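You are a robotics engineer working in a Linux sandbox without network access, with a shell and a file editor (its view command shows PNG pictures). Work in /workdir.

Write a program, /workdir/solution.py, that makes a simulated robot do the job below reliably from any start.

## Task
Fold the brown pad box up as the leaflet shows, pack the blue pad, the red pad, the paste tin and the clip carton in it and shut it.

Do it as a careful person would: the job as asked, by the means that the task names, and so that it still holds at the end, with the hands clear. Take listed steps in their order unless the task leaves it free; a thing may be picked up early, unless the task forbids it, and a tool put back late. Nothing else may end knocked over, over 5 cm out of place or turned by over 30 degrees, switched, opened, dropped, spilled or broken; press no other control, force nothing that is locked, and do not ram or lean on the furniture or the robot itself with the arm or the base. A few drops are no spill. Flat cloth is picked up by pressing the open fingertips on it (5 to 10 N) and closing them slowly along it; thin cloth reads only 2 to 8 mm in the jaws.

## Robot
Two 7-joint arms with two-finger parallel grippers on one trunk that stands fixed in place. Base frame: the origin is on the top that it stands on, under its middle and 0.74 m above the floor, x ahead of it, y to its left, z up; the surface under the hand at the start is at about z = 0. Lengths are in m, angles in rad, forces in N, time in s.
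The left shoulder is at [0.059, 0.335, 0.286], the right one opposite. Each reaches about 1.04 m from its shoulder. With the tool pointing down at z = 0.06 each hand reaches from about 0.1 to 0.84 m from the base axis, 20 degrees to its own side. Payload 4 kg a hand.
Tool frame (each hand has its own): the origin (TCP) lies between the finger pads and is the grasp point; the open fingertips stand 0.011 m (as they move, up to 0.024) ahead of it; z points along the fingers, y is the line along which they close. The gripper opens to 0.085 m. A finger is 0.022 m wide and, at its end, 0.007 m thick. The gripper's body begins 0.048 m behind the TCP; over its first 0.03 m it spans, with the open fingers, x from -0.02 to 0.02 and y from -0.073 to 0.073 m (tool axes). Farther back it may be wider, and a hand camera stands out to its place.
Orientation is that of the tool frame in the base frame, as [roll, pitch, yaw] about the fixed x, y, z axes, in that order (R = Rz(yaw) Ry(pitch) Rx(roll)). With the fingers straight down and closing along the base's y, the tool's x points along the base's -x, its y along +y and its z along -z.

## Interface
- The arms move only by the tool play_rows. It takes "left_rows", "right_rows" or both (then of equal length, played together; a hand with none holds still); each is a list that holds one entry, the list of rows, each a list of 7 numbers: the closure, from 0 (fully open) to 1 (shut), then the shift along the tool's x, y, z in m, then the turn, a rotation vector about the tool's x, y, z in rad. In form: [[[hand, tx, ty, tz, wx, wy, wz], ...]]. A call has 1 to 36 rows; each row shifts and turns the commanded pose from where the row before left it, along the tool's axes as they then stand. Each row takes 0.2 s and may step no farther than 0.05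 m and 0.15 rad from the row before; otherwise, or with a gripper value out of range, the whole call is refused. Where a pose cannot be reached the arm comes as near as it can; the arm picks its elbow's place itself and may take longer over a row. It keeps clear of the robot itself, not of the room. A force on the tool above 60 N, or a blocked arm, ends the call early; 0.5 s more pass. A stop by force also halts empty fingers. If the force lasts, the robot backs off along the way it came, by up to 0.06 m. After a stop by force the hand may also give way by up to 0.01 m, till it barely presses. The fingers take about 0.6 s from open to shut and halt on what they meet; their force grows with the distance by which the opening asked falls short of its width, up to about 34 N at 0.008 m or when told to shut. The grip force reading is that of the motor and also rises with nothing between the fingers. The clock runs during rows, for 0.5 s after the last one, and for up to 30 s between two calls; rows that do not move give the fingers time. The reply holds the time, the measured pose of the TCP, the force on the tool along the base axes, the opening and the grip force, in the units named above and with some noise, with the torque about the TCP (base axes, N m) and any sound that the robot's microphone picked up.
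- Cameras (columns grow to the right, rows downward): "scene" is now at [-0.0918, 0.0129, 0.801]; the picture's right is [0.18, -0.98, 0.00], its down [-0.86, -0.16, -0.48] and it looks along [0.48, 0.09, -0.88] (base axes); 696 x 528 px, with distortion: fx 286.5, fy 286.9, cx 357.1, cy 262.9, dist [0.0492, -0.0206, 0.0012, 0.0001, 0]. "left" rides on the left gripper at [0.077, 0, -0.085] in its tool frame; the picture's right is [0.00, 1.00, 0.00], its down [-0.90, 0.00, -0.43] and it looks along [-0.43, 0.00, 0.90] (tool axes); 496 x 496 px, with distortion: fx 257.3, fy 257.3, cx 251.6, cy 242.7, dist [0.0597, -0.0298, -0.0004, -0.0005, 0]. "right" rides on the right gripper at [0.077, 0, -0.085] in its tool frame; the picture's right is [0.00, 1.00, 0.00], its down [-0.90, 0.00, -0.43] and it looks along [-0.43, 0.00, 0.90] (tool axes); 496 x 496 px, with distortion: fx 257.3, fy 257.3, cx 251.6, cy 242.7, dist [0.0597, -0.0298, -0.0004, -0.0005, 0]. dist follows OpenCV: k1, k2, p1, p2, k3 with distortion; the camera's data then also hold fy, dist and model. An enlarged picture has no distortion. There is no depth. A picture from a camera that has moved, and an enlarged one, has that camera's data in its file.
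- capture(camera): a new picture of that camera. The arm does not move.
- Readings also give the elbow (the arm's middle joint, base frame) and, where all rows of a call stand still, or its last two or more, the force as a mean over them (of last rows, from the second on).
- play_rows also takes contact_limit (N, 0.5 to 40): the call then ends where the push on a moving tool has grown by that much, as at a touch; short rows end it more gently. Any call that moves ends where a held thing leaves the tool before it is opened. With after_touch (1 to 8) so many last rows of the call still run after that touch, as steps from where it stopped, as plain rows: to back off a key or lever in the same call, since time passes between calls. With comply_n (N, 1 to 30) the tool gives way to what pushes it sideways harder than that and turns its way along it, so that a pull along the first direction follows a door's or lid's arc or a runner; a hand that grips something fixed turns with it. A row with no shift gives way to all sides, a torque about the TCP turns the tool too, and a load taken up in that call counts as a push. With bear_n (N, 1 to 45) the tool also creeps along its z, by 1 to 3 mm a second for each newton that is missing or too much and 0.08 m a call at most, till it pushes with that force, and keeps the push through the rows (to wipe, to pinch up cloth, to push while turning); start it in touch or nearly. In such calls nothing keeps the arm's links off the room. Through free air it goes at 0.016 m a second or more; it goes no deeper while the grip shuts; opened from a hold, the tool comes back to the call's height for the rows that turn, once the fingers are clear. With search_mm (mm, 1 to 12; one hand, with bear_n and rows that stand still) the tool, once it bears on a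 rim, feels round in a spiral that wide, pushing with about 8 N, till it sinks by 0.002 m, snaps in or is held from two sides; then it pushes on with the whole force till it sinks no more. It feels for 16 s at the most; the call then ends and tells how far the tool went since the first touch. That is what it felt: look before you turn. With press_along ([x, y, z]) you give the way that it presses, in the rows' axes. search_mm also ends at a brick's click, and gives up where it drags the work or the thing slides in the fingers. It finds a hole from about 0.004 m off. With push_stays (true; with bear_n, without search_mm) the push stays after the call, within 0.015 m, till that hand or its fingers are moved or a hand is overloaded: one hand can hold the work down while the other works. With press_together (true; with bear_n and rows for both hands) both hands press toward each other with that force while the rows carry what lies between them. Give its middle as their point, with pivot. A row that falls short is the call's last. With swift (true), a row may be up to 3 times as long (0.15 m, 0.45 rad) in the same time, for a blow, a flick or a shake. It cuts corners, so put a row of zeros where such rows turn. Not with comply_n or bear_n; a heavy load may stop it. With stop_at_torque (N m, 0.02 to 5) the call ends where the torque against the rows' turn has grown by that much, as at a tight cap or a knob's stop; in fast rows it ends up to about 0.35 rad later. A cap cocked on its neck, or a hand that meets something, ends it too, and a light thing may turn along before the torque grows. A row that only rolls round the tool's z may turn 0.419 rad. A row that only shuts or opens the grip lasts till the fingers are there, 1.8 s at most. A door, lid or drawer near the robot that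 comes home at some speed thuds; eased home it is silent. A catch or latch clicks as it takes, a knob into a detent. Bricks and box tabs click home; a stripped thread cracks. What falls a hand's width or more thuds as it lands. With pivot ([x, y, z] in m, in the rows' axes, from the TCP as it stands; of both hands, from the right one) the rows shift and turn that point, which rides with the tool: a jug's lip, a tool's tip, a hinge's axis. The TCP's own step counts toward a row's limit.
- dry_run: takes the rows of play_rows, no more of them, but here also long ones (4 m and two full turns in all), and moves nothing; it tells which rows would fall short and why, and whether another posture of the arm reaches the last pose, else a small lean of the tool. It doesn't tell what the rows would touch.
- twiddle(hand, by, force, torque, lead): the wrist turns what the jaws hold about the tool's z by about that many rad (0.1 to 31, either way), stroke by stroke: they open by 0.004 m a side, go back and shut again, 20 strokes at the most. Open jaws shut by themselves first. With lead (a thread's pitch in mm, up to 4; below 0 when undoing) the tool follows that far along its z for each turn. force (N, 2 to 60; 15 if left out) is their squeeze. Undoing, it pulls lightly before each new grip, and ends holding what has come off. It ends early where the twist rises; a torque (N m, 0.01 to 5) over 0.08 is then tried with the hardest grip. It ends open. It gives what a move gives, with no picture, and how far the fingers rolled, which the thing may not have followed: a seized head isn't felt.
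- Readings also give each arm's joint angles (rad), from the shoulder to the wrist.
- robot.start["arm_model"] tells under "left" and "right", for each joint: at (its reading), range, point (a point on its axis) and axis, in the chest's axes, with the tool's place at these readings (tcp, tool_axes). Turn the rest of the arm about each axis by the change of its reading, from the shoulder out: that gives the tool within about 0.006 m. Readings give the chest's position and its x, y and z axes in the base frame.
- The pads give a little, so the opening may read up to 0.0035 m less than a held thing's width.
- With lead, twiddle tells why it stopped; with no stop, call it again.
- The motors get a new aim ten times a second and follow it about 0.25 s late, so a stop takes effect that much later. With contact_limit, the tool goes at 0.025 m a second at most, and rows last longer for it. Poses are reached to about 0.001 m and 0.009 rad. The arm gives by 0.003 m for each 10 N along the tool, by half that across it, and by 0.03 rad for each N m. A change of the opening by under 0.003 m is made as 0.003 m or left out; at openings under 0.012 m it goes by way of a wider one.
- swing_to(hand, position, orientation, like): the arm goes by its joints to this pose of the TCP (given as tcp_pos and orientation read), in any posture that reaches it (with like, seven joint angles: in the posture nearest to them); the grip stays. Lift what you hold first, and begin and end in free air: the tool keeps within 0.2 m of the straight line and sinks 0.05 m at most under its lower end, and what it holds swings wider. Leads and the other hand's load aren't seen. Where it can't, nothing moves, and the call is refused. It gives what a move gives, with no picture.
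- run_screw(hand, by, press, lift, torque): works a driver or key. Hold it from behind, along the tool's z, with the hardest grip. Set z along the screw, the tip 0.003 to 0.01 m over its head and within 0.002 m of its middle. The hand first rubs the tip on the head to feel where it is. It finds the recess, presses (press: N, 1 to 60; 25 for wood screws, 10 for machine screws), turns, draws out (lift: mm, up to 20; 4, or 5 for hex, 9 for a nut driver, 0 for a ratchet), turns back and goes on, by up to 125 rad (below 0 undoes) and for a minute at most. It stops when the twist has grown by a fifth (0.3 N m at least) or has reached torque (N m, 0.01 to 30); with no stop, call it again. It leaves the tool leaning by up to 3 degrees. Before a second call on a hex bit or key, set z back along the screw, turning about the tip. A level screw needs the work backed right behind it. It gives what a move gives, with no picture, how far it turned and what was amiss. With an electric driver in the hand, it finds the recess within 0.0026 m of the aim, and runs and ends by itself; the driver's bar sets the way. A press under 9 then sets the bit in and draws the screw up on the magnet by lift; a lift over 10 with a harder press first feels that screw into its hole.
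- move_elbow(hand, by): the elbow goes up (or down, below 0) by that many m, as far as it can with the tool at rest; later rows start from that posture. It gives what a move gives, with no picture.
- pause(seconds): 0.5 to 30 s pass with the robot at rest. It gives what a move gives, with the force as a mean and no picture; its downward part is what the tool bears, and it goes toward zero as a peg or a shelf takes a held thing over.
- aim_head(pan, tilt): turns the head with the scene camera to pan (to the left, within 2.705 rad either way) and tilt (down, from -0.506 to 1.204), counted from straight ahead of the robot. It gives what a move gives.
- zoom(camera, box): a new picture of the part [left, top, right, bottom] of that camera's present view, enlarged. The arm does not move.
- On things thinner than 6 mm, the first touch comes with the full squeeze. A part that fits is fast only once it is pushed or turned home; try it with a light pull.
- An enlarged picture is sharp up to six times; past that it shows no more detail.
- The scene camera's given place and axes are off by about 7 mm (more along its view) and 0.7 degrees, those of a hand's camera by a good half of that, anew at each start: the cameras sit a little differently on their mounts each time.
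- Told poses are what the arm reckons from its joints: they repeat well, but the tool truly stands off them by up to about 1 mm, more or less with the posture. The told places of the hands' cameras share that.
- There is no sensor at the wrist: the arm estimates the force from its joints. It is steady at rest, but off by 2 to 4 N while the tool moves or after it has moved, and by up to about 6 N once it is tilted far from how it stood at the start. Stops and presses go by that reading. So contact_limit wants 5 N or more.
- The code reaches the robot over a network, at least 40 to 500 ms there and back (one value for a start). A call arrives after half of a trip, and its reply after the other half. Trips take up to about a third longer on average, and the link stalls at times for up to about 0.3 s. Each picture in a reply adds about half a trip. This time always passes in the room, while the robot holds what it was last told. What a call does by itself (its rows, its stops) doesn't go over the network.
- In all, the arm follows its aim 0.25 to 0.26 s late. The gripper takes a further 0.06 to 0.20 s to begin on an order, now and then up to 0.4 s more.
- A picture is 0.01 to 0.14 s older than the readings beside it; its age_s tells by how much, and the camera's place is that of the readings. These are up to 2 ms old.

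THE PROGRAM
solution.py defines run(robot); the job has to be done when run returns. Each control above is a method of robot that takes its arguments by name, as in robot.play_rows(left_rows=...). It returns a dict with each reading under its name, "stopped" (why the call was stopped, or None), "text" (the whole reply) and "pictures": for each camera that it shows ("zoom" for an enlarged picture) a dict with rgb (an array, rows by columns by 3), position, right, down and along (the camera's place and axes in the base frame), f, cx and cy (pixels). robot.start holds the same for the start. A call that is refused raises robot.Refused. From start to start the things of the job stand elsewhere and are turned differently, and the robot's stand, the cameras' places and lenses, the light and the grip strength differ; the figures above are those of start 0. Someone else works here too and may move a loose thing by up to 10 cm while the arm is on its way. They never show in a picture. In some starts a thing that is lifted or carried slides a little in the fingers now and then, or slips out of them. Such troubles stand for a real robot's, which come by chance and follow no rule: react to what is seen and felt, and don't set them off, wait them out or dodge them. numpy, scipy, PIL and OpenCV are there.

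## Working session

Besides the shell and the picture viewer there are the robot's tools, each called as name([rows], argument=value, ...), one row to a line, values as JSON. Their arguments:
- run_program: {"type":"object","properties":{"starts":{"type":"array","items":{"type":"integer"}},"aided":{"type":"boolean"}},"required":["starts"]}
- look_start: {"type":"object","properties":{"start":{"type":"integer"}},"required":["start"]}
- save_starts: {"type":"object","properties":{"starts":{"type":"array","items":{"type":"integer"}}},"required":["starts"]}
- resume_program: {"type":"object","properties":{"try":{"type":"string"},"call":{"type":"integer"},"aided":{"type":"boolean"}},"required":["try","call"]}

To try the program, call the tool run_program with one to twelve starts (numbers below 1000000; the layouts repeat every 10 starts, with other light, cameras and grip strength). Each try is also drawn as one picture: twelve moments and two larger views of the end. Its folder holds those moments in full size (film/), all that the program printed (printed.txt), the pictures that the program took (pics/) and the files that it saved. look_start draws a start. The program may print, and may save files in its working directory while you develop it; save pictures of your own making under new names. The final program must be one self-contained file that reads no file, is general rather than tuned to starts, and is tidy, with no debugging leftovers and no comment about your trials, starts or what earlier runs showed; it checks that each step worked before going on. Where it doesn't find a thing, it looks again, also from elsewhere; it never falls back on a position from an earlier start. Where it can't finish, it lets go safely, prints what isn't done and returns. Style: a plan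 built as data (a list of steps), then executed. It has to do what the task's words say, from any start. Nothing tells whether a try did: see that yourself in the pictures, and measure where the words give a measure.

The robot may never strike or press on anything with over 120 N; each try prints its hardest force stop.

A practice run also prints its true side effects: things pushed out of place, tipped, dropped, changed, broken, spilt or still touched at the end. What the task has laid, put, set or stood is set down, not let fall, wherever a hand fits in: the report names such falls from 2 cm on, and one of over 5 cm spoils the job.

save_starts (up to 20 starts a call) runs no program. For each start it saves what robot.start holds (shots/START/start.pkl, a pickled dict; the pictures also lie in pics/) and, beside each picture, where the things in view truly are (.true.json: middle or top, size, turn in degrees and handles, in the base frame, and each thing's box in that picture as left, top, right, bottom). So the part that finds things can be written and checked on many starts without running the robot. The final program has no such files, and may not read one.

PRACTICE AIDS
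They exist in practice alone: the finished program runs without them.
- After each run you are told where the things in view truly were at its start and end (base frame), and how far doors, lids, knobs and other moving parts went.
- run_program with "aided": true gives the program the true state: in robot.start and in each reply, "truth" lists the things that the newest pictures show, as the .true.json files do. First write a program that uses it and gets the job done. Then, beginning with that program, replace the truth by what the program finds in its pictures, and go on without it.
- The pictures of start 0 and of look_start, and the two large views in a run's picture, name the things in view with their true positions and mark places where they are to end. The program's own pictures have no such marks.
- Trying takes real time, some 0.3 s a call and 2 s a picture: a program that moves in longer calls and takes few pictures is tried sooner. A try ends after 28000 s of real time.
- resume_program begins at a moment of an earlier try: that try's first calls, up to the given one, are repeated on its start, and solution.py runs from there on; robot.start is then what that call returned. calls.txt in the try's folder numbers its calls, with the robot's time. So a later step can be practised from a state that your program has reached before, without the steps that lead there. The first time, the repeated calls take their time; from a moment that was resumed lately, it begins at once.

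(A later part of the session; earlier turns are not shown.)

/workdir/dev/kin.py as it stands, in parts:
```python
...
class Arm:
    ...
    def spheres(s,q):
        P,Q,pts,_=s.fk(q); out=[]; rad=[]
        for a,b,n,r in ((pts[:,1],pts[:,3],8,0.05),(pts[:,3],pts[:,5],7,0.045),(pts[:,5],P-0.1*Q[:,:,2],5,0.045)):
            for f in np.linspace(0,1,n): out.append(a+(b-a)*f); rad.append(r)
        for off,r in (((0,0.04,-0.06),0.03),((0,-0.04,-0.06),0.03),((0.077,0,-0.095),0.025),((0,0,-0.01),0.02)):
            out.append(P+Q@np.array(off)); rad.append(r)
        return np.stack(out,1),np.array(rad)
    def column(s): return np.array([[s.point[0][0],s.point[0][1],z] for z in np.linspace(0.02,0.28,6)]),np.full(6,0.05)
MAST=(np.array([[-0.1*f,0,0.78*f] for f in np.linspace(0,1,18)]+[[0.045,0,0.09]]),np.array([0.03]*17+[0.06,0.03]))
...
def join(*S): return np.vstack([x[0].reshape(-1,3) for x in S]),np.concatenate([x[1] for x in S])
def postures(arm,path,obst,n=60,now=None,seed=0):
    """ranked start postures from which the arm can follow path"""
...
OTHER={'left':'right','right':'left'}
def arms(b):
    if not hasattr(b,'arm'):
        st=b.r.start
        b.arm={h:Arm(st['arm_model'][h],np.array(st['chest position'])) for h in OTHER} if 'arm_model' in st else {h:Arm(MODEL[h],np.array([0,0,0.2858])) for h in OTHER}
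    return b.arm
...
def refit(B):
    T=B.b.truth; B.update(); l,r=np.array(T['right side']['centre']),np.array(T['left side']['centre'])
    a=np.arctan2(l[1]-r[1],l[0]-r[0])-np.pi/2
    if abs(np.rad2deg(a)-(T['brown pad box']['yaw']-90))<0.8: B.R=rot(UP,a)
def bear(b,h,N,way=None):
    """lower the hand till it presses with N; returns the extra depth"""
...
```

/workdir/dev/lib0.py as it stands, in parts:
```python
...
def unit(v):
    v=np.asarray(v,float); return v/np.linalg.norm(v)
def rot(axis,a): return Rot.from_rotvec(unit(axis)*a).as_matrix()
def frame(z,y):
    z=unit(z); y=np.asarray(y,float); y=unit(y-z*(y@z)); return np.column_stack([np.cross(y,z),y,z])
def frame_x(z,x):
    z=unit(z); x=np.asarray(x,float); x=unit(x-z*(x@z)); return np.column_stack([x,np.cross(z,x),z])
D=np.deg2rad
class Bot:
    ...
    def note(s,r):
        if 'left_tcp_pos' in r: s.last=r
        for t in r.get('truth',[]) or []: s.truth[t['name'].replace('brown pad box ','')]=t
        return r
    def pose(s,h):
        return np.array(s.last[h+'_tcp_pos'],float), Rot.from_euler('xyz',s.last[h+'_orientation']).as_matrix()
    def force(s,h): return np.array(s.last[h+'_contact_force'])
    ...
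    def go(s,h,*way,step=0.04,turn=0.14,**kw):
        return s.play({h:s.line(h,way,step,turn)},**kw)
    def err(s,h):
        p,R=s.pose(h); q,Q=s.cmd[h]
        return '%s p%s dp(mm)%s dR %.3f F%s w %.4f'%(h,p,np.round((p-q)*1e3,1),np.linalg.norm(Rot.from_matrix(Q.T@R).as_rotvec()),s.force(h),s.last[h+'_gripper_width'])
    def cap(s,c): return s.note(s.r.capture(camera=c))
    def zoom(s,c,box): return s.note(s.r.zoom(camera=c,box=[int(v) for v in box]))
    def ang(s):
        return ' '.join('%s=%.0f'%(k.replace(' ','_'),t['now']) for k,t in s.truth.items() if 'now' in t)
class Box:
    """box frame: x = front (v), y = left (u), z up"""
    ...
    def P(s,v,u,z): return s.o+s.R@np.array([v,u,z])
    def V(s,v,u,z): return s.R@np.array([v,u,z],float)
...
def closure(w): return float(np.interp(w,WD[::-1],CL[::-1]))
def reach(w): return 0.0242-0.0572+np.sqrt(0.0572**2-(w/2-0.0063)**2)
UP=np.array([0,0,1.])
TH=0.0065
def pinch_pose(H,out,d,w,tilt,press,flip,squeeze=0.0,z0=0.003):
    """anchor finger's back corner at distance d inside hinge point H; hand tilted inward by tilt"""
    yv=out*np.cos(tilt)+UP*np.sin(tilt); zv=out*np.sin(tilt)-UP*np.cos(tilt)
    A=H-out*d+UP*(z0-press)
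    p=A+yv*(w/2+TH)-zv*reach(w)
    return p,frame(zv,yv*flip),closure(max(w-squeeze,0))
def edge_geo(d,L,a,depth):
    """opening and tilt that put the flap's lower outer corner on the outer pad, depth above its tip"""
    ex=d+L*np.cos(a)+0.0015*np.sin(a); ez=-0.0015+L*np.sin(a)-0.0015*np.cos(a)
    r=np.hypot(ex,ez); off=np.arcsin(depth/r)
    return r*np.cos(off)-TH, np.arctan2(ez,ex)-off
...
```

```bash
cd /workdir; cat > dev/prim.py <<'EOF'
def travel(b,h,paths,z=0.13):
    """go to the start of the best of several paths; returns its index"""
    A=arms(b); o=OTHER[h]; obst=join(MAST,A[o].column(),A[o].spheres(b.last[o+'_joint angles']))
    p,R=b.cmd[h]
    if p[2]<z-0.01: b.go(h,([p[0],p[1],z],))
    now=np.array(b.last[h+'_joint angles']); best=None
    for i,path in enumerate(paths):
        path=[(np.array([path[0][0][0],path[0][0][1],max(z,path[0][0][2])]),path[0][1])]+list(path)
        q,room,lim,miss=postures(A[h],path,obst,now=now)
        sc=min(room[0],0.06)*10+min(lim[0],0.3)-100*(miss[0]>1e-3)-0.05*np.abs(q[0]-now).sum()
        if best is None or sc>best[0]: best=(sc,i,path,q,room[0],lim[0],miss[0])
    sc,i,path,q,room,lim,miss=best
    print('travel',h,i,np.round(q[0],2),'room %.3f lim %.2f miss %.4f'%(room,lim,miss))
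    for k in range(0,18,6):
        try:
            r=b.note(b.r.swing_to(hand=h,position=[float(x) for x in path[0][0]],orientation=Rot.from_matrix(path[0][1]).as_euler('xyz').tolist(),like=q[k].tolist()))
            b.cmd[h]=path[0][:2]; return i
        except b.r.Refused as e: print('  refused',e)
    b.go(h,path[0][:2]); print('  by rows',b.err(h)); return i
def hold_pose(H,out,a,r,flip,down=0.0):
    """closed on a flap that stands at angle a, fingertips r from the hinge"""
    e=out*np.cos(a)+UP*np.sin(a); n=out*np.sin(a)-UP*np.cos(a)
    return H+UP*(0.0015-down)+e*(r+0.024),frame(-e,n*flip)
def pry_path(H,out,d,L,top,press,fl,sq=0.0065,shrink=0.004,depth=0.0005):
    path=[]
    for a in np.arange(0,top+1,5):
        dd=d-shrink*a/top; w,t=edge_geo(dd,L,D(a),depth); path.append(pinch_pose(H,out,dd,w,t+D(1),press,fl,sq))
    return path,dd,w,t
def status(b,h,s,names,out):
    t=b.truth['brown pad box']; p,R=b.pose(h); q,Q=b.cmd[h]
    print(' %-7s'%s,[b.truth[n]['now'] for n in names],'dp %.1f %.1f'%((p-q)@out*1e3,(p-q)[2]*1e3),'F %.0f %.0f'%(b.force(h)@out,b.force(h)[2]),'w %.1f g %.0f'%(b.last[h+'_gripper_width']*1e3,b.last[h+'_grip_force']),t['centre'][:2],t['yaw'],t['tilt'],'t',round(b.last['t']))
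def pry(b,h,H,out,L,names,N=18,top=65,fl=None,extra=None,d=None):
    st=lambda s: status(b,h,s,names,out)
    d=d or 0.085+TH-L-0.008
    def whole(fl): return [pinch_pose(H,out,d,0.085,D(-2),-0.01,fl)]+pry_path(H,out,d,L,top,0,fl)[0][::3]+(extra(fl) if extra else [])
    fls=[1,-1] if fl is None else [fl]
    fl=fls[travel(b,h,[whole(f) for f in fls])]
    p,R,g=pinch_pose(H,out,d,0.085,D(-2),-0.01,fl)
    b.go(h,(p,R,0),(p-UP*0.010,),(p-UP*0.013,),(p-UP*0.016,)); press=0.006+bear(b,h,N); st('down')
    w,t=edge_geo(d-0.004,L,0,0.0005); b.go(h,pinch_pose(H,out,d-0.004,w,t+D(1),press,fl,0.0065),(None,)); st('squeeze')
    p,R=b.pose(h); w=b.last[h+'_gripper_width']; y=R[:,1]*fl
    e=p+R[:,2]*reach(w)+y*w/2; H=H+out*((e-H)@out-L); d=w+TH-L
    path,d,w,t=pry_path(H,out,d,L,top,press,fl)
    b.go(h,*path[1:7]); st('30'); b.go(h,*path[7:]); st('top')
    b.go(h,pinch_pose(H,out,d,w,t,press*0.3,fl,0.002),pinch_pose(H,out,d,w+0.008,t,press*0.3,fl),pinch_pose(H,out,d,0.08,t*0.7,press*0.2,fl),pinch_pose(H,out,d,0.08,0,-0.002,fl)); st('free')
    return H,fl
def grasp_path(H,out,fl,a0,r,w0=0.06):
    p,R=hold_pose(H,out,a0,r,fl); n=R[:,1]*fl; path=[]
    for w in list(np.linspace(w0,0.003,7)):
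        path.append((p+n*(w/2-0.0015-0.003*(w>0.004))+R[:,2]*(0.024-reach(w))+UP*np.cos(a0)*max(0,w-0.022),R,closure(w)))
    return path+[(p,R,1.0)]
def finish(b,h,H,out,fl,names,over,rest,a0=80,r=0.006):
    st=lambda s: status(b,h,s,names,out)
    path=grasp_path(H,out,fl,D(a0),r)
    b.go(h,*path,(None,),(None,),step=0.02); st('grasp')
    b.go(h,*[hold_pose(H,out,D(a),r,fl,0.0015) for a in np.linspace(a0,over,int((over-a0)/6)+2)[1:]]); st('over')
    b.go(h,hold_pose(H,out,D(rest),r,fl,0.0005),(None,None,closure(0.025)),(None,),(None,),(hold_pose(H,out,D(rest),0.06,fl)[0],)); st('off')
def fold(b,h,H,out,L,names,over,rest,N=18,top=65,r=0.006,a0=80):
    H,fl=pry(b,h,H,out,L,names,N,top,extra=lambda f:[hold_pose(H,out,D(a),r,f) for a in (a0,over)])
    finish(b,h,H,out,fl,names,over,rest,a0,r)
EOF
cat > dev/e7.py <<'EOF'
def run(robot):
    b=Bot(robot); B=Box(b); h='right'; refit(B)
    fold(b,h,B.P(0,-0.119,0),B.V(0,-1,0),0.042,['left side'],110,90); refit(B)
    fold(b,h,B.P(0,0.119,0),B.V(0,1,0),0.042,['right side'],110,90); refit(B)
EOF
cat > dev/mk.sh <<'EOF'
cd /workdir; cat dev/lib0.py dev/model.py dev/kin.py dev/prim.py dev/$1.py > solution.py; python3 -m py_compile solution.py; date
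EOF
sh dev/mk.sh e7
```

```text
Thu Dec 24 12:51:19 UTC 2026
```

run_program(starts=[0], aided=true)

```text
start 0: the program ran to its end; ended at 43 s after 20 calls; force stops 0; side effects: none; picture: runs/018_start0/film.png
truly, at the start (base frame, m): brown pad box middle [0.308, -0.007, 0.002], turned 77.0 degrees; blue pad middle [0.428, 0.268, 0.021], turned 95.0 degrees; brown pad box inside top [0.307, -0.006, 0.003], turned 77.0 degrees; red pad middle [0.351, 0.264, 0.021], turned 90.0 degrees; paste tin middle [0.272, 0.261, 0.023], turned 101.0 degrees; clip carton middle [0.197, 0.257, 0.023], turned 97.0 degrees; brown pad box front wall middle [0.392, -0.026, 0.002], turned to -0.0 degrees (shut 90.0, open 0.0); brown pad box wall top middle [0.416, -0.032, 0.002], turned to -0.0 degrees (shut 90.0, open 0.0); brown pad box inner wall middle [0.44, -0.038, 0.002], turned to -0.0 degrees (shut 90.0, open 0.0); brown pad box right front ear middle [0.426, 0.11, 0.002], turned to -0.0 degrees (shut 90.0, open 0.0); brown pad box left front ear middle [0.362, -0.164, 0.002], turned to -0.0 degrees (shut 90.0, open 0.0); brown pad box right side middle [0.341, 0.13, 0.002], turned to 0.0 degrees (shut 90.0, open 0.0); brown pad box back wall middle [0.225, 0.013, 0.002], turned to -0.0 degrees (shut 90.0, open 0.0); brown pad box left side middle [0.276, -0.143, 0.002], turned to 0.0 degrees (shut 90.0, open 0.0); brown pad box right back ear middle [0.258, 0.15, 0.002], turned to 0.0 degrees (shut 90.0, open 0.0); brown pad box left back ear middle [0.193, -0.124, 0.002], turned to 0.0 degrees (shut 90.0, open 0.0)
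truly, at the end (base frame, m): brown pad box middle [0.305, 0.028, 0.002], turned 82.0 degrees; blue pad middle [0.43, 0.27, 0.021], turned 92.0 degrees; brown pad box inside top [0.304, 0.029, 0.003], turned 82.0 degrees; red pad middle [0.353, 0.27, 0.021], turned 87.0 degrees; paste tin middle [0.274, 0.27, 0.023], turned 98.0 degrees; clip carton middle [0.199, 0.27, 0.023], turned 94.0 degrees; brown pad box right side middle [0.325, 0.168, 0.002], turned to -0.0 degrees (shut 90.0, open 0.0); brown pad box right back ear middle [0.241, 0.179, 0.002], turned to 0.2 degrees (shut 90.0, open 0.0); brown pad box right front ear middle [0.412, 0.155, 0.002], turned to 0.3 degrees (shut 90.0, open 0.0); pad kit board middle [0.314, 0.271, 0.006], turned 90.0 degrees; brown pad box back wall middle [0.221, 0.041, 0.002], turned to 0.0 degrees (shut 90.0, open 0.0); brown pad box front wall middle [0.39, 0.016, 0.002], turned to 0.4 degrees (shut 90.0, open 0.0); brown pad box wall top middle [0.415, 0.013, 0.002], turned to -0.0 degrees (shut 90.0, open 0.0); brown pad box right lid wing middle [0.156, 0.181, 0.002], turned to 0.1 degrees (shut 90.0, open 0.0); brown pad box inner wall middle [0.439, 0.009, 0.002], turned to -0.0 degrees (shut 90.0, open 0.0); brown pad box lid middle [0.141, 0.052, 0.002], turned to 0.0 degrees (shut 90.0, open 0.0)
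truly, parts that move: brown pad box front wall turns from 90 (shut) to 0 (open) degrees: -0 at the start, -0 to 0.4 on the way, 0.4 at the end; brown pad box wall top turns from 90 (shut) to 0 (open) degrees: -0 at the start, -0 to -0 on the way, -0 at the end; brown pad box inner wall turns from 90 (shut) to 0 (open) degrees: -0 at the start, -0 to -0 on the way, -0 at the end; brown pad box right front ear turns from 90 (shut) to 0 (open) degrees: -0 at the start, -0 to 0.3 on the way, 0.3 at the end; brown pad box left front ear turns from 90 (shut) to 0 (open) degrees: -0 at the start, -0 to -0 on the way, -0 at the end; brown pad box right side turns from 90 (shut) to 0 (open) degrees: 0 at the start, 0 to 0.1 on the way, -0 at the end; brown pad box back wall turns from 90 (shut) to 0 (open) degrees: -0 at the start, -0 to 0.1 on the way, 0 at the end; brown pad box left side turns from 90 (shut) to 0 (open) degrees: 0 at the start, 0 to 25.9 on the way, 12 at the end
travel right 1 [ 0.7   0.25 -0.02  2.27 -0.03  0.6   2.21] room 0.128 lim 0.06 miss 0.0000
 down    [0.0] dp 0.2 6.7 F 2 20 w 85.7 g 1 [0.308, -0.007] 77.0 0 t 6
 squeeze [0.1] dp 0.6 7.2 F 5 20 w 70.5 g 16 [0.309, -0.006] 77.0 0 t 8
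 30      [25.9] dp 1.6 5.7 F 6 17 w 62.9 g 12 [0.309, -0.005] 77.0 0 t 10
 top     [15.3] dp 0.1 1.2 F 0 2 w 48.5 g 0 [0.309, -0.002] 78.0 0 t 13
 free    [15.3] dp -0.6 -0.2 F 2 -0 w 80.4 g 0 [0.308, -0.001] 78.0 0 t 15
 grasp   [22.7] dp 1.3 3.7 F 7 11 w 14.8 g 33 [0.302, 0.026] 83.0 0 t 18
 over    [13.5] dp -1.6 5.2 F -2 0 w 3.2 g 0 [0.304, 0.029] 82.0 0 t 20
STOP stopped in row 1 (right hand): the held thing left the tool; the commanded pose is now the measured one
 off     [5.5] dp 0.0 0.0 F -1 1 w 0.0 g 27 [0.305, 0.027] 82.0 0 t 20
travel right 0 [ 1.17  0.75  0.18  1.34 -0.12  1.09  2.02] room 0.132 lim 0.48 miss 0.0000
 down    [0.1] dp 8.1 12.8 F 2 19 w 85.7 g 0 [0.305, 0.027] 82.0 0 t 26
 squeeze [-0.0] dp 3.6 6.4 F 2 9 w 68.8 g 4 [0.305, 0.027] 82.0 0 t 27
 30      [0.1] dp -0.5 1.6 F -1 5 w 58.7 g 2 [0.305, 0.029] 82.0 0 t 29
 top     [0.0] dp -0.3 0.9 F -2 3 w 47.1 g 0 [0.306, 0.03] 82.0 0 t 32
 free    [0.0] dp 1.6 4.8 F -1 5 w 81.5 g 3 [0.305, 0.028] 82.0 0 t 34
 grasp   [-0.0] dp -0.8 0.4 F -0 -0 w 0.0 g 28 [0.305, 0.028] 82.0 0 t 38
 over    [-0.0] dp -0.2 0.6 F -1 1 w 0.0 g 28 [0.305, 0.028] 82.0 0 t 40
 off     [-0.0] dp -0.7 0.6 F -2 -1 w 24.9 g 0 [0.305, 0.028] 82.0 0 t 42
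```

```bash
cd /workdir; cat > dev/e8.py <<'EOF'
import re
def reachlen(b,h,d,n=36,step=0.006):
    p,R=b.cmd[h]; row=[b.grip[h]]+(R.T@(unit(d)*step)).tolist()+[0,0,0]
    t=b.r.dry_run(**{h+'_rows':[[row]*n]})['text']; m=re.search(r'\(row (\d+): ([^;]*);',t)
    if not m: return 'free'
    return '%s %s'%(np.round(p+unit(d)*step*(int(m.group(1))-1),3),m.group(2)[-20:])
def run(robot):
    b=Bot(robot); h='left'
    def yaw(a): return rot(UP,D(a))@frame([0,0,-1],[0,1,0])
    b.go('right',([0.35,-0.55,0.3],))
    for a in (180,90,0):
        travel(b,h,[[(np.array([0.2,0,0.15]),yaw(a))]],0.15)
        print('yaw',a,'camera dir',yaw(a)[:,0])
        for z in (0.15,0.09,0.06):
            b.go(h,([0.2,0,z],)); print(' z',z,'to mast',reachlen(b,h,[-1,0,0]))
        b.go(h,([0.15,-0.15,0.06],)); print(' to base',reachlen(b,h,[-0.09,-0.18,0]),' back',reachlen(b,h,[-1,0,0],step=0.01))
        b.go(h,([0.02,-0.16,0.06],)); print(b.err(h)); print(' to mast',reachlen(b,h,[-0.02,0.16,0]),' to base',reachlen(b,h,[0.04,-0.17,0]),' back',reachlen(b,h,[-1,0,0],step=0.01))
        b.go(h,([0.15,-0.15,0.06],),([0.2,0,0.15],))
    for ar in (0,90):
        b.go(h,([0.33,0.2,0.15],))
        travel(b,'right',[[(np.array([0.33,-0.05,0.15]),yaw(ar))]],0.15)
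        for a in (0,90,-90):
            travel(b,h,[[(np.array([0.33,0.2,0.15]),yaw(a))]],0.15)
            print('right cam',yaw(ar)[:,0],'left cam',yaw(a)[:,0],reachlen(b,h,[0,-1,0]))
    b.go(h,([0.33,0.4,0.25],)); h='right'
    for a in (0,90):
        travel(b,h,[[(np.array([0.2,-0.05,0.1]),yaw(a))]],0.1); b.go(h,([0.2,-0.05,0.05],))
        print('right to own base',reachlen(b,h,[-0.14,-0.28,0]))
    R=rot([1,0,0],D(-30))@yaw(0); b.go(h,([0.15,-0.1,0.05],R)); print(b.err(h),R[:,2]); print('lean',reachlen(b,h,[-0.09,-0.23,0]))
EOF
sh dev/mk.sh e8
```

```text
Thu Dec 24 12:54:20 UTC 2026
```

run_program(starts=[0])

```text
start 0: the program ran to its end; ended at 143 s after 72 calls; force stops 0; side effects: none; picture: runs/019_start0/film.png
truly, at the start (base frame, m): brown pad box middle [0.308, -0.007, 0.002], turned 77.0 degrees; blue pad middle [0.428, 0.268, 0.021], turned 95.0 degrees; brown pad box inside top [0.307, -0.006, 0.003], turned 77.0 degrees; red pad middle [0.351, 0.264, 0.021], turned 90.0 degrees; paste tin middle [0.272, 0.261, 0.023], turned 101.0 degrees; clip carton middle [0.197, 0.257, 0.023], turned 97.0 degrees; brown pad box front wall middle [0.392, -0.026, 0.002], turned to -0.0 degrees (shut 90.0, open 0.0); brown pad box wall top middle [0.416, -0.032, 0.002], turned to -0.0 degrees (shut 90.0, open 0.0); brown pad box inner wall middle [0.44, -0.038, 0.002], turned to -0.0 degrees (shut 90.0, open 0.0); brown pad box right front ear middle [0.426, 0.11, 0.002], turned to -0.0 degrees (shut 90.0, open 0.0); brown pad box left front ear middle [0.362, -0.164, 0.002], turned to -0.0 degrees (shut 90.0, open 0.0); brown pad box right side middle [0.341, 0.13, 0.002], turned to 0.0 degrees (shut 90.0, open 0.0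); brown pad box back wall middle [0.225, 0.013, 0.002], turned to -0.0 degrees (shut 90.0, open 0.0); brown pad box left side middle [0.276, -0.143, 0.002], turned to 0.0 degrees (shut 90.0, open 0.0); brown pad box right back ear middle [0.258, 0.15, 0.002], turned to 0.0 degrees (shut 90.0, open 0.0); brown pad box left back ear middle [0.193, -0.124, 0.002], turned to 0.0 degrees (shut 90.0, open 0.0)
truly, at the end (base frame, m): brown pad box middle [0.308, -0.007, 0.002], turned 77.0 degrees; blue pad middle [0.428, 0.268, 0.021], turned 95.0 degrees; red pad middle [0.351, 0.264, 0.021], turned 90.0 degrees; paste tin middle [0.272, 0.261, 0.023], turned 101.0 degrees; clip carton middle [0.197, 0.257, 0.023], turned 97.0 degrees; brown pad box left lid wing middle [0.114, -0.095, 0.002], turned to 0.0 degrees (shut 90.0, open 0.0); brown pad box left back ear middle [0.193, -0.124, 0.002], turned to 0.0 degrees (shut 90.0, open 0.0); brown pad box lid middle [0.147, 0.032, 0.002], turned to -0.0 degrees (shut 90.0, open 0.0); brown pad box left side middle [0.276, -0.143, 0.002], turned to 0.0 degrees (shut 90.0, open 0.0); brown pad box back wall middle [0.225, 0.013, 0.002], turned to -0.0 degrees (shut 90.0, open 0.0); brown pad box lid flap middle [0.072, 0.049, 0.002], turned to 0.0 degrees (shut 90.0, open 0.0); brown pad box left front ear middle [0.362, -0.164, 0.002], turned to -0.0 degrees (shut 90.0, open 0.0); brown pad box front wall middle [0.392, -0.026, 0.002], turned to -0.0 degrees (shut 90.0, open 0.0); brown pad box right lid wing middle [0.174, 0.159, 0.002], turned to 0.0 degrees (shut 90.0, open 0.0); brown pad box right back ear middle [0.258, 0.15, 0.002], turned to 0.0 degrees (shut 90.0, open 0.0); brown pad box wall top middle [0.416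, -0.032, 0.002], turned to -0.0 degrees (shut 90.0, open 0.0)
truly, parts that move: brown pad box front wall turns from 90 (shut) to 0 (open) degrees: -0 at the start, -0 to -0 on the way, -0 at the end; brown pad box wall top turns from 90 (shut) to 0 (open) degrees: -0 at the start, -0 to -0 on the way, -0 at the end; brown pad box inner wall turns from 90 (shut) to 0 (open) degrees: -0 at the start, -0 to -0 on the way, -0 at the end; brown pad box right front ear turns from 90 (shut) to 0 (open) degrees: -0 at the start, -0 to -0 on the way, -0 at the end; brown pad box left front ear turns from 90 (shut) to 0 (open) degrees: -0 at the start, -0 to -0 on the way, -0 at the end; brown pad box right side turns from 90 (shut) to 0 (open) degrees: 0 at the start, 0 to 0 on the way, 0 at the end; brown pad box back wall turns from 90 (shut) to 0 (open) degrees: -0 at the start, -0 to -0 on the way, -0 at the end; brown pad box left side turns from 90 (shut) to 0 (open) degrees: 0 at the start, 0 to 0 on the way, 0 at the end
dR 0.004 F[ 0.5 -1.4  0.9] w 0.0851
 to mast [ 0.01  -0.077  0.06 ] eet the robot's body  to base [ 0.027 -0.189  0.06 ] eet the robot's body  back [-0.32 -0.16  0.06] eet the robot's body
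travel left 0 [ 0.98  0.35 -0.23  2.02  0.11  0.78  1.86] room 0.098 lim 0.51 miss 0.0000
yaw 0 camera dir [-1.  0.  0.]
 z 0.15 to mast [0.08 0.   0.15] eet the robot's body
 z 0.09 to mast [0.092 0.    0.09 ] eet the robot's body
 z 0.06 to mast [0.098 0.    0.06 ] eet the robot's body
 to base [ 0.115 -0.22   0.06 ] eet the robot's body  back free
left p[ 0.0193 -0.1597  0.0604] dp(mm)[-0.7  0.3  0.4] dR 0.004 F[-1.7 -1.7  0.8] w 0.0851
 to mast [ 0.013 -0.1    0.06 ] eet the robot's body  to base [ 0.031 -0.207  0.06 ] eet the robot's body  back [-0.32 -0.16  0.06] eet the robot's body
travel right 0 [-0.02  0.99 -1.52  1.91  1.02  1.35  1.33] room 0.110 lim 0.62 miss 0.0000
travel left 0 [ 0.3   0.23 -0.17  2.2   0.06  0.72  2.63] room 0.110 lim 0.33 miss 0.0000
right cam [-1.  0.  0.] left cam [-1.  0.  0.] [0.33  0.026 0.15 ] d meet the other arm
travel left 0 [ 0.26  0.23 -0.22  2.2   0.08  0.72  1.04] room 0.082 lim 0.34 miss 0.0000
right cam [-1.  0.  0.] left cam [-0. -1.  0.] [0.33  0.026 0.15 ] d meet the other arm
travel left 0 [ 0.24  0.24 -0.24  2.19  0.08  0.72 -2.11] room 0.139 lim 0.34 miss 0.0000
right cam [-1.  0.  0.] left cam [-0.  1.  0.] [0.33  0.026 0.15 ] d meet the other arm
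travel right 0 [-0.02  0.93 -1.47  1.91 -2.16 -1.29 -0.2 ] room 0.159 lim 0.62 miss 0.0000
travel left 0 [ 0.14  0.25 -0.37  2.19  0.13  0.72  2.55] room 0.139 lim 0.34 miss 0.0000
right cam [-0. -1.  0.] left cam [-1.  0.  0.] [0.33  0.032 0.15 ] d meet the other arm
travel left 0 [ 0.2   0.24 -0.29  2.19  0.1   0.72  1.01] room 0.103 lim 0.34 miss 0.0000
right cam [-0. -1.  0.] left cam [-0. -1.  0.] [0.33  0.026 0.15 ] d meet the other arm
travel left 0 [ 0.17  0.24 -0.33  2.19  0.12  0.72 -2.15] room 0.160 lim 0.34 miss 0.0000
right cam [-0. -1.  0.] left cam [-0.  1.  0.] [0.33  0.026 0.15 ] d meet the other arm
travel right 0 [ 0.26  0.8  -1.3   2.21 -2.15 -0.96 -2.17] room 0.085 lim 0.32 miss 0.0000
right to own base [ 0.16 -0.13  0.05]  is at the shoulder)
travel right 0 [ 0.29  0.72 -1.21  2.21 -2.21 -0.88 -0.52] room 0.084 lim 0.32 miss 0.0000
right to own base [ 0.16 -0.13  0.05]  is at the shoulder)
right p[ 0.1491 -0.0999  0.0497] dp(mm)[-0.9  0.1 -0.3] dR 0.003 F[ 1.9 -2.  -1.7] w 0.0851 [ 0.    -0.5   -0.866]
lean [ 0.098 -0.234  0.05 ] eet the robot's body
```

```bash
cd /workdir; R=$(ls -d runs/* | tail -1); cat $R/printed.txt | head -30
```

```text
travel left 0 [ 1.17  0.33  0.01  2.03 -0.    0.78 -1.16] room 0.120 lim 0.50 miss 0.0000
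yaw 180 camera dir [ 1. -0.  0.]
 z 0.15 to mast [0.038 0.    0.15 ] eet the robot's body
 z 0.09 to mast [0.056 0.    0.09 ] eet the robot's body
 z 0.06 to mast [0.062 0.    0.06 ] eet the robot's body
 to base [ 0.115 -0.22   0.06 ] eet the robot's body  back free
left p[ 0.0199 -0.1602  0.0602] dp(mm)[-0.1 -0.2  0.2] dR 0.004 F[ 0.4  1.  -0.2] w 0.0851
 to mast [ 0.013 -0.1    0.06 ] eet the robot's body  to base [ 0.031 -0.207  0.06 ] eet the robot's body  back [-0.32 -0.16  0.06] eet the robot's body
travel left 0 [ 1.09  0.34 -0.1   2.03  0.05  0.78  0.36] room 0.106 lim 0.50 miss 0.0000
yaw 90 camera dir [-0. -1.  0.]
 z 0.15 to mast [0.074 0.    0.15 ] eet the robot's body
 z 0.09 to mast [0.092 0.    0.09 ] eet the robot's body
 z 0.06 to mast [0.098 0.    0.06 ] eet the robot's body
 to base [ 0.123 -0.204  0.06 ] eet the robot's body  back free
left p[ 0.0197 -0.1603  0.0597] dp(mm)[-0.3 -0.3 -0.3] dR 0.004 F[ 0.5 -1.4  0.9] w 0.0851
 to mast [ 0.01  -0.077  0.06 ] eet the robot's body  to base [ 0.027 -0.189  0.06 ] eet the robot's body  back [-0.32 -0.16  0.06] eet the robot's body
travel left 0 [ 0.98  0.35 -0.23  2.02  0.11  0.78  1.86] room 0.098 lim 0.51 miss 0.0000
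yaw 0 camera dir [-1.  0.  0.]
 z 0.15 to mast [0.08 0.   0.15] eet the robot's body
 z 0.09 to mast [0.092 0.    0.09 ] eet the robot's body
 z 0.06 to mast [0.098 0.    0.06 ] eet the robot's body
 to base [ 0.115 -0.22   0.06 ] eet the robot's body  back free
left p[ 0.0193 -0.1597  0.0604] dp(mm)[-0.7  0.3  0.4] dR 0.004 F[-1.7 -1.7  0.8] w 0.0851
 to mast [ 0.013 -0.1    0.06 ] eet the robot's body  to base [ 0.031 -0.207  0.06 ] eet the robot's body  back [-0.32 -0.16  0.06] eet the robot's body
travel right 0 [-0.02  0.99 -1.52  1.91  1.02  1.35  1.33] room 0.110 lim 0.62 miss 0.0000
travel left 0 [ 0.3   0.23 -0.17  2.2   0.06  0.72  2.63] room 0.110 lim 0.33 miss 0.0000
right cam [-1.  0.  0.] left cam [-1.  0.  0.] [0.33  0.026 0.15 ] d meet the other arm
travel left 0 [ 0.26  0.23 -0.22  2.2   0.08  0.72  1.04] room 0.082 lim 0.34 miss 0.0000
right cam [-1.  0.  0.] left cam [-0. -1.  0.] [0.33  0.026 0.15 ] d meet the other arm
travel left 0 [ 0.24  0.24 -0.24  2.19  0.08  0.72 -2.11] room 0.139 lim 0.34 miss 0.0000
```

```bash
cd /workdir; cat >> dev/prim.py <<'EOF'
def finger(T,out,lam,w,fl):
    """tool pose that has the inner tip edge of the outer finger at T, leaning outward by lam"""
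    y=out*np.cos(lam)-UP*np.sin(lam); z=-(UP*np.cos(lam)+out*np.sin(lam))
    return T-y*w/2-z*reach(w),frame(z,y*fl),closure(w)
def hold_at(P,away,lean=15,cam=None):
    z=-(UP*np.cos(D(lean))+away*np.sin(D(lean))); R=frame_x(z,away if cam is None else cam)
    low=0.011*abs(R[2,0])+TH*abs(R[2,1])
    return P+UP*low-z*0.024,R,1.0
def hold(b,h,P,away,N=30,lean=15,cam=None):
    p,R,g=hold_at(P,away,lean,cam)
    if b.cmd[h][0][2]<0.1: b.go(h,(b.cmd[h][0]+UP*0.09,))
    travel(b,h,[[(p,R)]])
    b.go(h,(p+UP*0.02,R,1),(p+UP*0.004,),(p-UP*0.002,),(p-UP*0.007,)); bear(b,h,N); print(' hold',b.err(h))
def lift_path(H,out,L,top,fl,w=0.075,ov=0.007,lam=D(4),rest=None):
    path=[finger(H+out*(L+0.006)+UP*z,out,lam,w,fl) for z in (0.012,0.003,-0.001)]
    path+=[finger(H+out*s-UP*0.001,out,lam,w,fl) for s in (L,L-ov,L-ov)]
    for a in D(np.arange(5,top+1,5)):
        path.append(finger(H+out*((L-ov)*np.cos(a)+0.0015*np.sin(a))+UP*((L-ov*0.7)*np.sin(a)),out,lam,w,fl))
    return path
def raise_flap(b,h,H,out,L,names,over,rest,fl,ov=0.007,r=0.006,top=65,w=0.075):
    st=lambda s: status(b,h,s,names,out)
    path=lift_path(H,out,L,top,fl,w,ov)
    b.go(h,*path[:6]); st('touch'); b.go(h,*path[6:12]); st('30'); b.go(h,*path[12:]); st('top')
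    if over is None:
        b.go(h,finger(H+out*(L+0.005)+UP*(L+0.003),out,D(4),w,fl)); st('free'); return
    b.go(h,finger(H+out*(L+0.003)+UP*(L+0.003),out,D(4),w,fl),finger(H+out*(L+0.003)+UP*0.006,out,D(4),w,fl)); st('free')
    a0=D(86); path=[]
    for f in np.linspace(0,1,9)[1:]:
        path.append(finger(H+out*((L+0.003)*(1-f)+0.002*f)+UP*(0.006+(r-0.0045)*f),out,D(4),w*(1-f)+0.003*f,fl))
    b.go(h,*path,hold_pose(H,out,a0,r,fl)+(1.0,),(None,)); st('grasp')
    b.go(h,*[hold_pose(H,out,D(a),r,fl,0.001) for a in np.linspace(86,over,int((over-86)/6)+2)[1:]]); st('over')
    b.go(h,hold_pose(H,out,D(rest),r,fl),(None,None,closure(0.025)),(None,),(None,),(hold_pose(H,out,D(rest),0.06,fl)[0],)); st('off')
def ear_path(B,sv,su,R,over=110,r=0.03,z=0.024):
    H=B.P(sv*0.061,su*0.119,z+0.024); path=[]
    for a,extra in [(0,0.012)]+[(a,0) for a in np.linspace(0,over,12)]+[(over,0),(over-25,0.002)]:
        a=D(a); e=B.V(sv*np.cos(a),-su*np.sin(a),0); n=B.V(sv*np.sin(a),su*np.cos(a),0)
        path.append((H+r*e+n*(0.0015+extra+0.011*abs(R[:,0]@n)+TH*abs(R[:,1]@n)),R,1.0))
    return [(path[0][0]+UP*0.04,R,1.0)]+path+[(path[-1][0]+UP*0.04,R,1.0)]
EOF
cat > dev/e7.py <<'EOF'
def run(robot):
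    b=Bot(robot); B=Box(b); refit(B)
    for su,h,nm in ((-1,'right','left'),(1,'left','right')):
        H,out=B.P(0,su*0.119,0),B.V(0,su,0); o=OTHER[h]
        b.go(o,(B.P(0,-su*0.2,0.15),)) if su>0 else None
        fl=[1,-1][travel(b,h,[lift_path(H,out,0.042,65,f)[::4]+[hold_pose(H,out,D(110),0.006,f)] for f in (1,-1)])]
        hold(b,o,B.P(0,-su*0.04,0.003),-out)
        raise_flap(b,h,H,out,0.042,[nm+' side'],110,90,fl); refit(B)
    for su,h,nm in ((1,'left','right'),(-1,'right','left')):
        o=OTHER[h]; R=frame_x(-UP,B.V(0,su,0))
        if su<0:
            b.go(o,(B.P(-0.05,0.2,0.15),)); b.go(h,(b.cmd[h][0]+UP*0.1,),(B.P(0,-0.15,0.15),)); hold(b,o,B.P(0,0.05,0.003),B.V(0,1,0),N=15,lean=10)
        for sv,fb in ((1,'front'),(-1,'back')):
            path=ear_path(B,sv,su,R); travel(b,h,[path[::4]],0.1)
            names=[nm+' side',nm+' %s ear'%fb]
            b.go(h,*path[:-2]); status(b,h,'ear',names,B.V(0,su,0)); b.go(h,*path[-2:]); status(b,h,'off',names,B.V(0,su,0))
    b.go('right',(B.P(0,-0.25,0.2),)); b.cap('scene'); b.zoom('scene',[300,190,470,350]); print(b.ang())
EOF
sh dev/mk.sh e7
```

```text
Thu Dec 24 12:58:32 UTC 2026
```

run_program(starts=[0], aided=true)

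```text
start 0: the program ran to its end; ended at 112 s after 47 calls; force stops 0; side effects: pad box is still touched; picture: runs/020_start0/film.png
truly, at the start (base frame, m): brown pad box middle [0.308, -0.007, 0.002], turned 77.0 degrees; blue pad middle [0.428, 0.268, 0.021], turned 95.0 degrees; brown pad box inside top [0.307, -0.006, 0.003], turned 77.0 degrees; red pad middle [0.351, 0.264, 0.021], turned 90.0 degrees; paste tin middle [0.272, 0.261, 0.023], turned 101.0 degrees; clip carton middle [0.197, 0.257, 0.023], turned 97.0 degrees; brown pad box front wall middle [0.392, -0.026, 0.002], turned to -0.0 degrees (shut 90.0, open 0.0); brown pad box wall top middle [0.416, -0.032, 0.002], turned to -0.0 degrees (shut 90.0, open 0.0); brown pad box inner wall middle [0.44, -0.038, 0.002], turned to -0.0 degrees (shut 90.0, open 0.0); brown pad box right front ear middle [0.426, 0.11, 0.002], turned to -0.0 degrees (shut 90.0, open 0.0); brown pad box left front ear middle [0.362, -0.164, 0.002], turned to -0.0 degrees (shut 90.0, open 0.0); brown pad box right side middle [0.341, 0.13, 0.002], turned to 0.0 degrees (shut 90.0, open 0.0); brown pad box back wall middle [0.225, 0.013, 0.002], turned to -0.0 degrees (shut 90.0, open 0.0); brown pad box left side middle [0.276, -0.143, 0.002], turned to 0.0 degrees (shut 90.0, open 0.0); brown pad box right back ear middle [0.258, 0.15, 0.002], turned to 0.0 degrees (shut 90.0, open 0.0); brown pad box left back ear middle [0.193, -0.124, 0.002], turned to 0.0 degrees (shut 90.0, open 0.0)
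truly, at the end (base frame, m): brown pad box middle [0.309, -0.006, 0.002], turned 77.0 degrees; blue pad middle [0.428, 0.268, 0.021], turned 95.0 degrees; brown pad box inside top [0.307, -0.006, 0.003], turned 77.0 degrees; red pad middle [0.351, 0.264, 0.021], turned 90.0 degrees; paste tin middle [0.272, 0.261, 0.023], turned 101.0 degrees; clip carton middle [0.197, 0.257, 0.023], turned 97.0 degrees; brown pad box right side middle [0.34, 0.125, 0.016], turned to 41.9 degrees (shut 90.0, open 0.0); brown pad box front wall middle [0.392, -0.026, 0.002], turned to 0.0 degrees (shut 90.0, open 0.0); brown pad box back wall middle [0.225, 0.013, 0.002], turned to 0.1 degrees (shut 90.0, open 0.0); brown pad box right back ear middle [0.257, 0.145, 0.015], turned to -1.5 degrees (shut 90.0, open 0.0); brown pad box wall top middle [0.416, -0.032, 0.002], turned to -0.0 degrees (shut 90.0, open 0.0); brown pad box inner wall middle [0.44, -0.038, 0.002], turned to -0.0 degrees (shut 90.0, open 0.0); brown pad box lid middle [0.147, 0.032, 0.002], turned to -0.0 degrees (shut 90.0, open 0.0); brown pad box right lid wing middle [0.174, 0.159, 0.002], turned to 0.0 degrees (shut 90.0, open 0.0); brown pad box left side middle [0.278, -0.138, 0.016], turned to 41.7 degrees (shut 90.0, open 0.0); brown pad box left back ear middle [0.195, -0.119, 0.015], turned to -1.5 degrees (shut 90.0, open 0.0)
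truly, parts that move: brown pad box front wall turns from 90 (shut) to 0 (open) degrees: -0 at the start, -0 to -0 on the way, 0 at the end; brown pad box wall top turns from 90 (shut) to 0 (open) degrees: -0 at the start, -0 to -0 on the way, -0 at the end; brown pad box inner wall turns from 90 (shut) to 0 (open) degrees: -0 at the start, -0 to -0 on the way, -0 at the end; brown pad box right front ear turns from 90 (shut) to 0 (open) degrees: -0 at the start, -1.4 to -0 on the way, -1.4 at the end; brown pad box left front ear turns from 90 (shut) to 0 (open) degrees: -0 at the start, -1.5 to -0 on the way, -1.5 at the end; brown pad box right side turns from 90 (shut) to 0 (open) degrees: 0 at the start, 0 to 109.3 on the way, 41.9 at the end; brown pad box back wall turns from 90 (shut) to 0 (open) degrees: -0 at the start, -0 to 0.1 on the way, 0.1 at the end; brown pad box left side turns from 90 (shut) to 0 (open) degrees: 0 at the start, 0 to 109.1 on the way, 41.7 at the end
 76.8 g 6 [0.308, -0.006] 77.0 0 t 17
 free    [23.7] dp 0.2 -0.1 F 0 -0 w 75.2 g 0 [0.308, -0.006] 77.0 0 t 18
 grasp   [84.9] dp -0.3 1.0 F 2 2 w 3.2 g 7 [0.309, -0.006] 77.0 0 t 26
 over    [109.1] dp -0.9 2.0 F 1 5 w 3.2 g 7 [0.309, -0.007] 77.0 0 t 28
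 off     [54.6] dp -0.0 0.2 F 2 -1 w 24.9 g 0 [0.309, -0.007] 77.0 0 t 30
travel left 1 [ 0.19  0.4  -0.51  2.1   0.21  0.67 -0.59] room 0.114 lim 0.34 miss 0.0000
travel right 0 [-0.15  0.67 -1.29  2.23  1.01  0.67  2.69] room 0.096 lim 0.20 miss 0.0000
 hold right p[ 0.2981 -0.0516  0.028 ] dp(mm)[-0.2  0.4  9.3] dR 0.008 F[-1.7 -4.9 30.6] w 0.0000
 touch   [0.1] dp 6.5 -0.5 F 11 -0 w 76.8 g 7 [0.309, -0.006] 77.0 0 t 49
 30      [27.2] dp 5.4 -0.5 F 8 1 w 76.8 g 6 [0.309, -0.006] 77.0 0 t 51
 top     [59.1] dp 4.4 1.6 F 9 5 w 76.8 g 6 [0.309, -0.006] 77.0 0 t 53
 free    [26.1] dp -0.2 -0.5 F -0 1 w 75.2 g 0 [0.309, -0.006] 77.0 0 t 54
 grasp   [85.2] dp 0.5 1.3 F 2 1 w 3.2 g 5 [0.309, -0.006] 77.0 0 t 62
 over    [109.3] dp 0.1 1.8 F 1 4 w 3.2 g 5 [0.309, -0.006] 77.0 0 t 64
 off     [54.8] dp -0.3 -0.1 F -1 -0 w 24.9 g 0 [0.309, -0.006] 77.0 0 t 67
travel left 0 [ 0.34  0.57 -0.26  1.85  0.21  0.74 -2.06] room 0.085 lim 0.62 miss 0.0000
 ear     [41.9, -1.4] dp 0.2 -0.1 F 1 0 w 0.0 g 27 [0.309, -0.006] 77.0 0 t 76
 off     [41.9, -1.4] dp 0.5 0.2 F -1 -1 w 0.0 g 28 [0.309, -0.006] 77.0 0 t 78
travel left 0 [ 0.54  0.3  -0.23  2.38  0.15  0.48 -2.23] room 0.085 lim 0.12 miss 0.0000
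 ear     [41.9, -1.5] dp 0.5 0.0 F -1 0 w 0.0 g 27 [0.309, -0.006] 77.0 0 t 85
 off     [41.9, -1.5] dp 0.0 0.6 F -1 1 w 0.0 g 27 [0.309, -0.006] 77.0 0 t 86
travel left 0 [ 0.38  0.42 -0.42  2.05  0.03  0.61 -2.12] room 0.159 lim 0.39 miss 0.0000
 hold left p[0.321  0.0462 0.0275] dp(mm)[-0.6 -0.5  6. ] dR 0.003 F[-2.8  1.6 14.9] w 0.0000
travel right 0 [-0.34  1.26 -1.7   2.11  1.24  1.52  2.7 ] room 0.082 lim 0.36 miss 0.0000
 ear     [41.7, -1.5] dp 0.0 -0.1 F 1 0 w 0.0 g 26 [0.309, -0.006] 77.0 0 t 100
 off     [41.7, -1.5] dp 0.0 -0.2 F -0 -1 w 0.0 g 25 [0.309, -0.006] 77.0 0 t 101
travel right 0 [ 0.09  1.07 -1.7   2.41  1.14  1.28  2.01] room 0.080 lim 0.10 miss 0.0000
 ear     [41.7, -1.5] dp 0.2 -0.5 F 0 -0 w 0.0 g 26 [0.309, -0.006] 77.0 0 t 109
 off     [41.7, -1.5] dp 0.3 0.4 F 0 -1 w 0.0 g 25 [0.309, -0.006] 77.0 0 t 110
front_wall=0 wall_top=-0 inner_wall=-0 right_front_ear=-1 left_front_ear=-2 right_side=42 back_wall=0 left_side=42 right_back_ear=-2 left_back_ear=-2 left_lid_wing=-0 lid=-0 right_lid_wing=0
```

```bash
cd /workdir; R=$(ls -d runs/* | tail -1); cat $R/printed.txt | head -24
```

```text
travel right 1 [ 0.66  0.23 -0.03  2.3  -0.07  0.56  2.28] room 0.129 lim 0.12 miss 0.0000
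travel left 0 [ 0.25  0.44 -0.54  2.08 -0.02  0.55 -2.05] room 0.095 lim 0.36 miss 0.0000
 hold left p[0.3186 0.0373 0.028 ] dp(mm)[-0.1 -0.7 11.8] dR 0.007 F[-4.2  0.3 31.3] w 0.0000
 touch   [0.0] dp 5.6 -0.2 F 12 2 w 76.8 g 6 [0.308, -0.007] 77.0 0 t 12
 30      [23.4] dp 5.6 -1.4 F 9 -2 w 76.4 g 4 [0.308, -0.006] 77.0 0 t 14
 top     [55.0] dp 4.8 1.0 F 11 5 w 76.8 g 6 [0.308, -0.006] 77.0 0 t 17
 free    [23.7] dp 0.2 -0.1 F 0 -0 w 75.2 g 0 [0.308, -0.006] 77.0 0 t 18
 grasp   [84.9] dp -0.3 1.0 F 2 2 w 3.2 g 7 [0.309, -0.006] 77.0 0 t 26
 over    [109.1] dp -0.9 2.0 F 1 5 w 3.2 g 7 [0.309, -0.007] 77.0 0 t 28
 off     [54.6] dp -0.0 0.2 F 2 -1 w 24.9 g 0 [0.309, -0.007] 77.0 0 t 30
travel left 1 [ 0.19  0.4  -0.51  2.1   0.21  0.67 -0.59] room 0.114 lim 0.34 miss 0.0000
travel right 0 [-0.15  0.67 -1.29  2.23  1.01  0.67  2.69] room 0.096 lim 0.20 miss 0.0000
 hold right p[ 0.2981 -0.0516  0.028 ] dp(mm)[-0.2  0.4  9.3] dR 0.008 F[-1.7 -4.9 30.6] w 0.0000
 touch   [0.1] dp 6.5 -0.5 F 11 -0 w 76.8 g 7 [0.309, -0.006] 77.0 0 t 49
 30      [27.2] dp 5.4 -0.5 F 8 1 w 76.8 g 6 [0.309, -0.006] 77.0 0 t 51
 top     [59.1] dp 4.4 1.6 F 9 5 w 76.8 g 6 [0.309, -0.006] 77.0 0 t 53
 free    [26.1] dp -0.2 -0.5 F -0 1 w 75.2 g 0 [0.309, -0.006] 77.0 0 t 54
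 grasp   [85.2] dp 0.5 1.3 F 2 1 w 3.2 g 5 [0.309, -0.006] 77.0 0 t 62
 over    [109.3] dp 0.1 1.8 F 1 4 w 3.2 g 5 [0.309, -0.006] 77.0 0 t 64
 off     [54.8] dp -0.3 -0.1 F -1 -0 w 24.9 g 0 [0.309, -0.006] 77.0 0 t 67
travel left 0 [ 0.34  0.57 -0.26  1.85  0.21  0.74 -2.06] room 0.085 lim 0.62 miss 0.0000
 ear     [41.9, -1.4] dp 0.2 -0.1 F 1 0 w 0.0 g 27 [0.309, -0.006] 77.0 0 t 76
 off     [41.9, -1.4] dp 0.5 0.2 F -1 -1 w 0.0 g 28 [0.309, -0.006] 77.0 0 t 78
travel left 0 [ 0.54  0.3  -0.23  2.38  0.15  0.48 -2.23] room 0.085 lim 0.12 miss 0.0000
```

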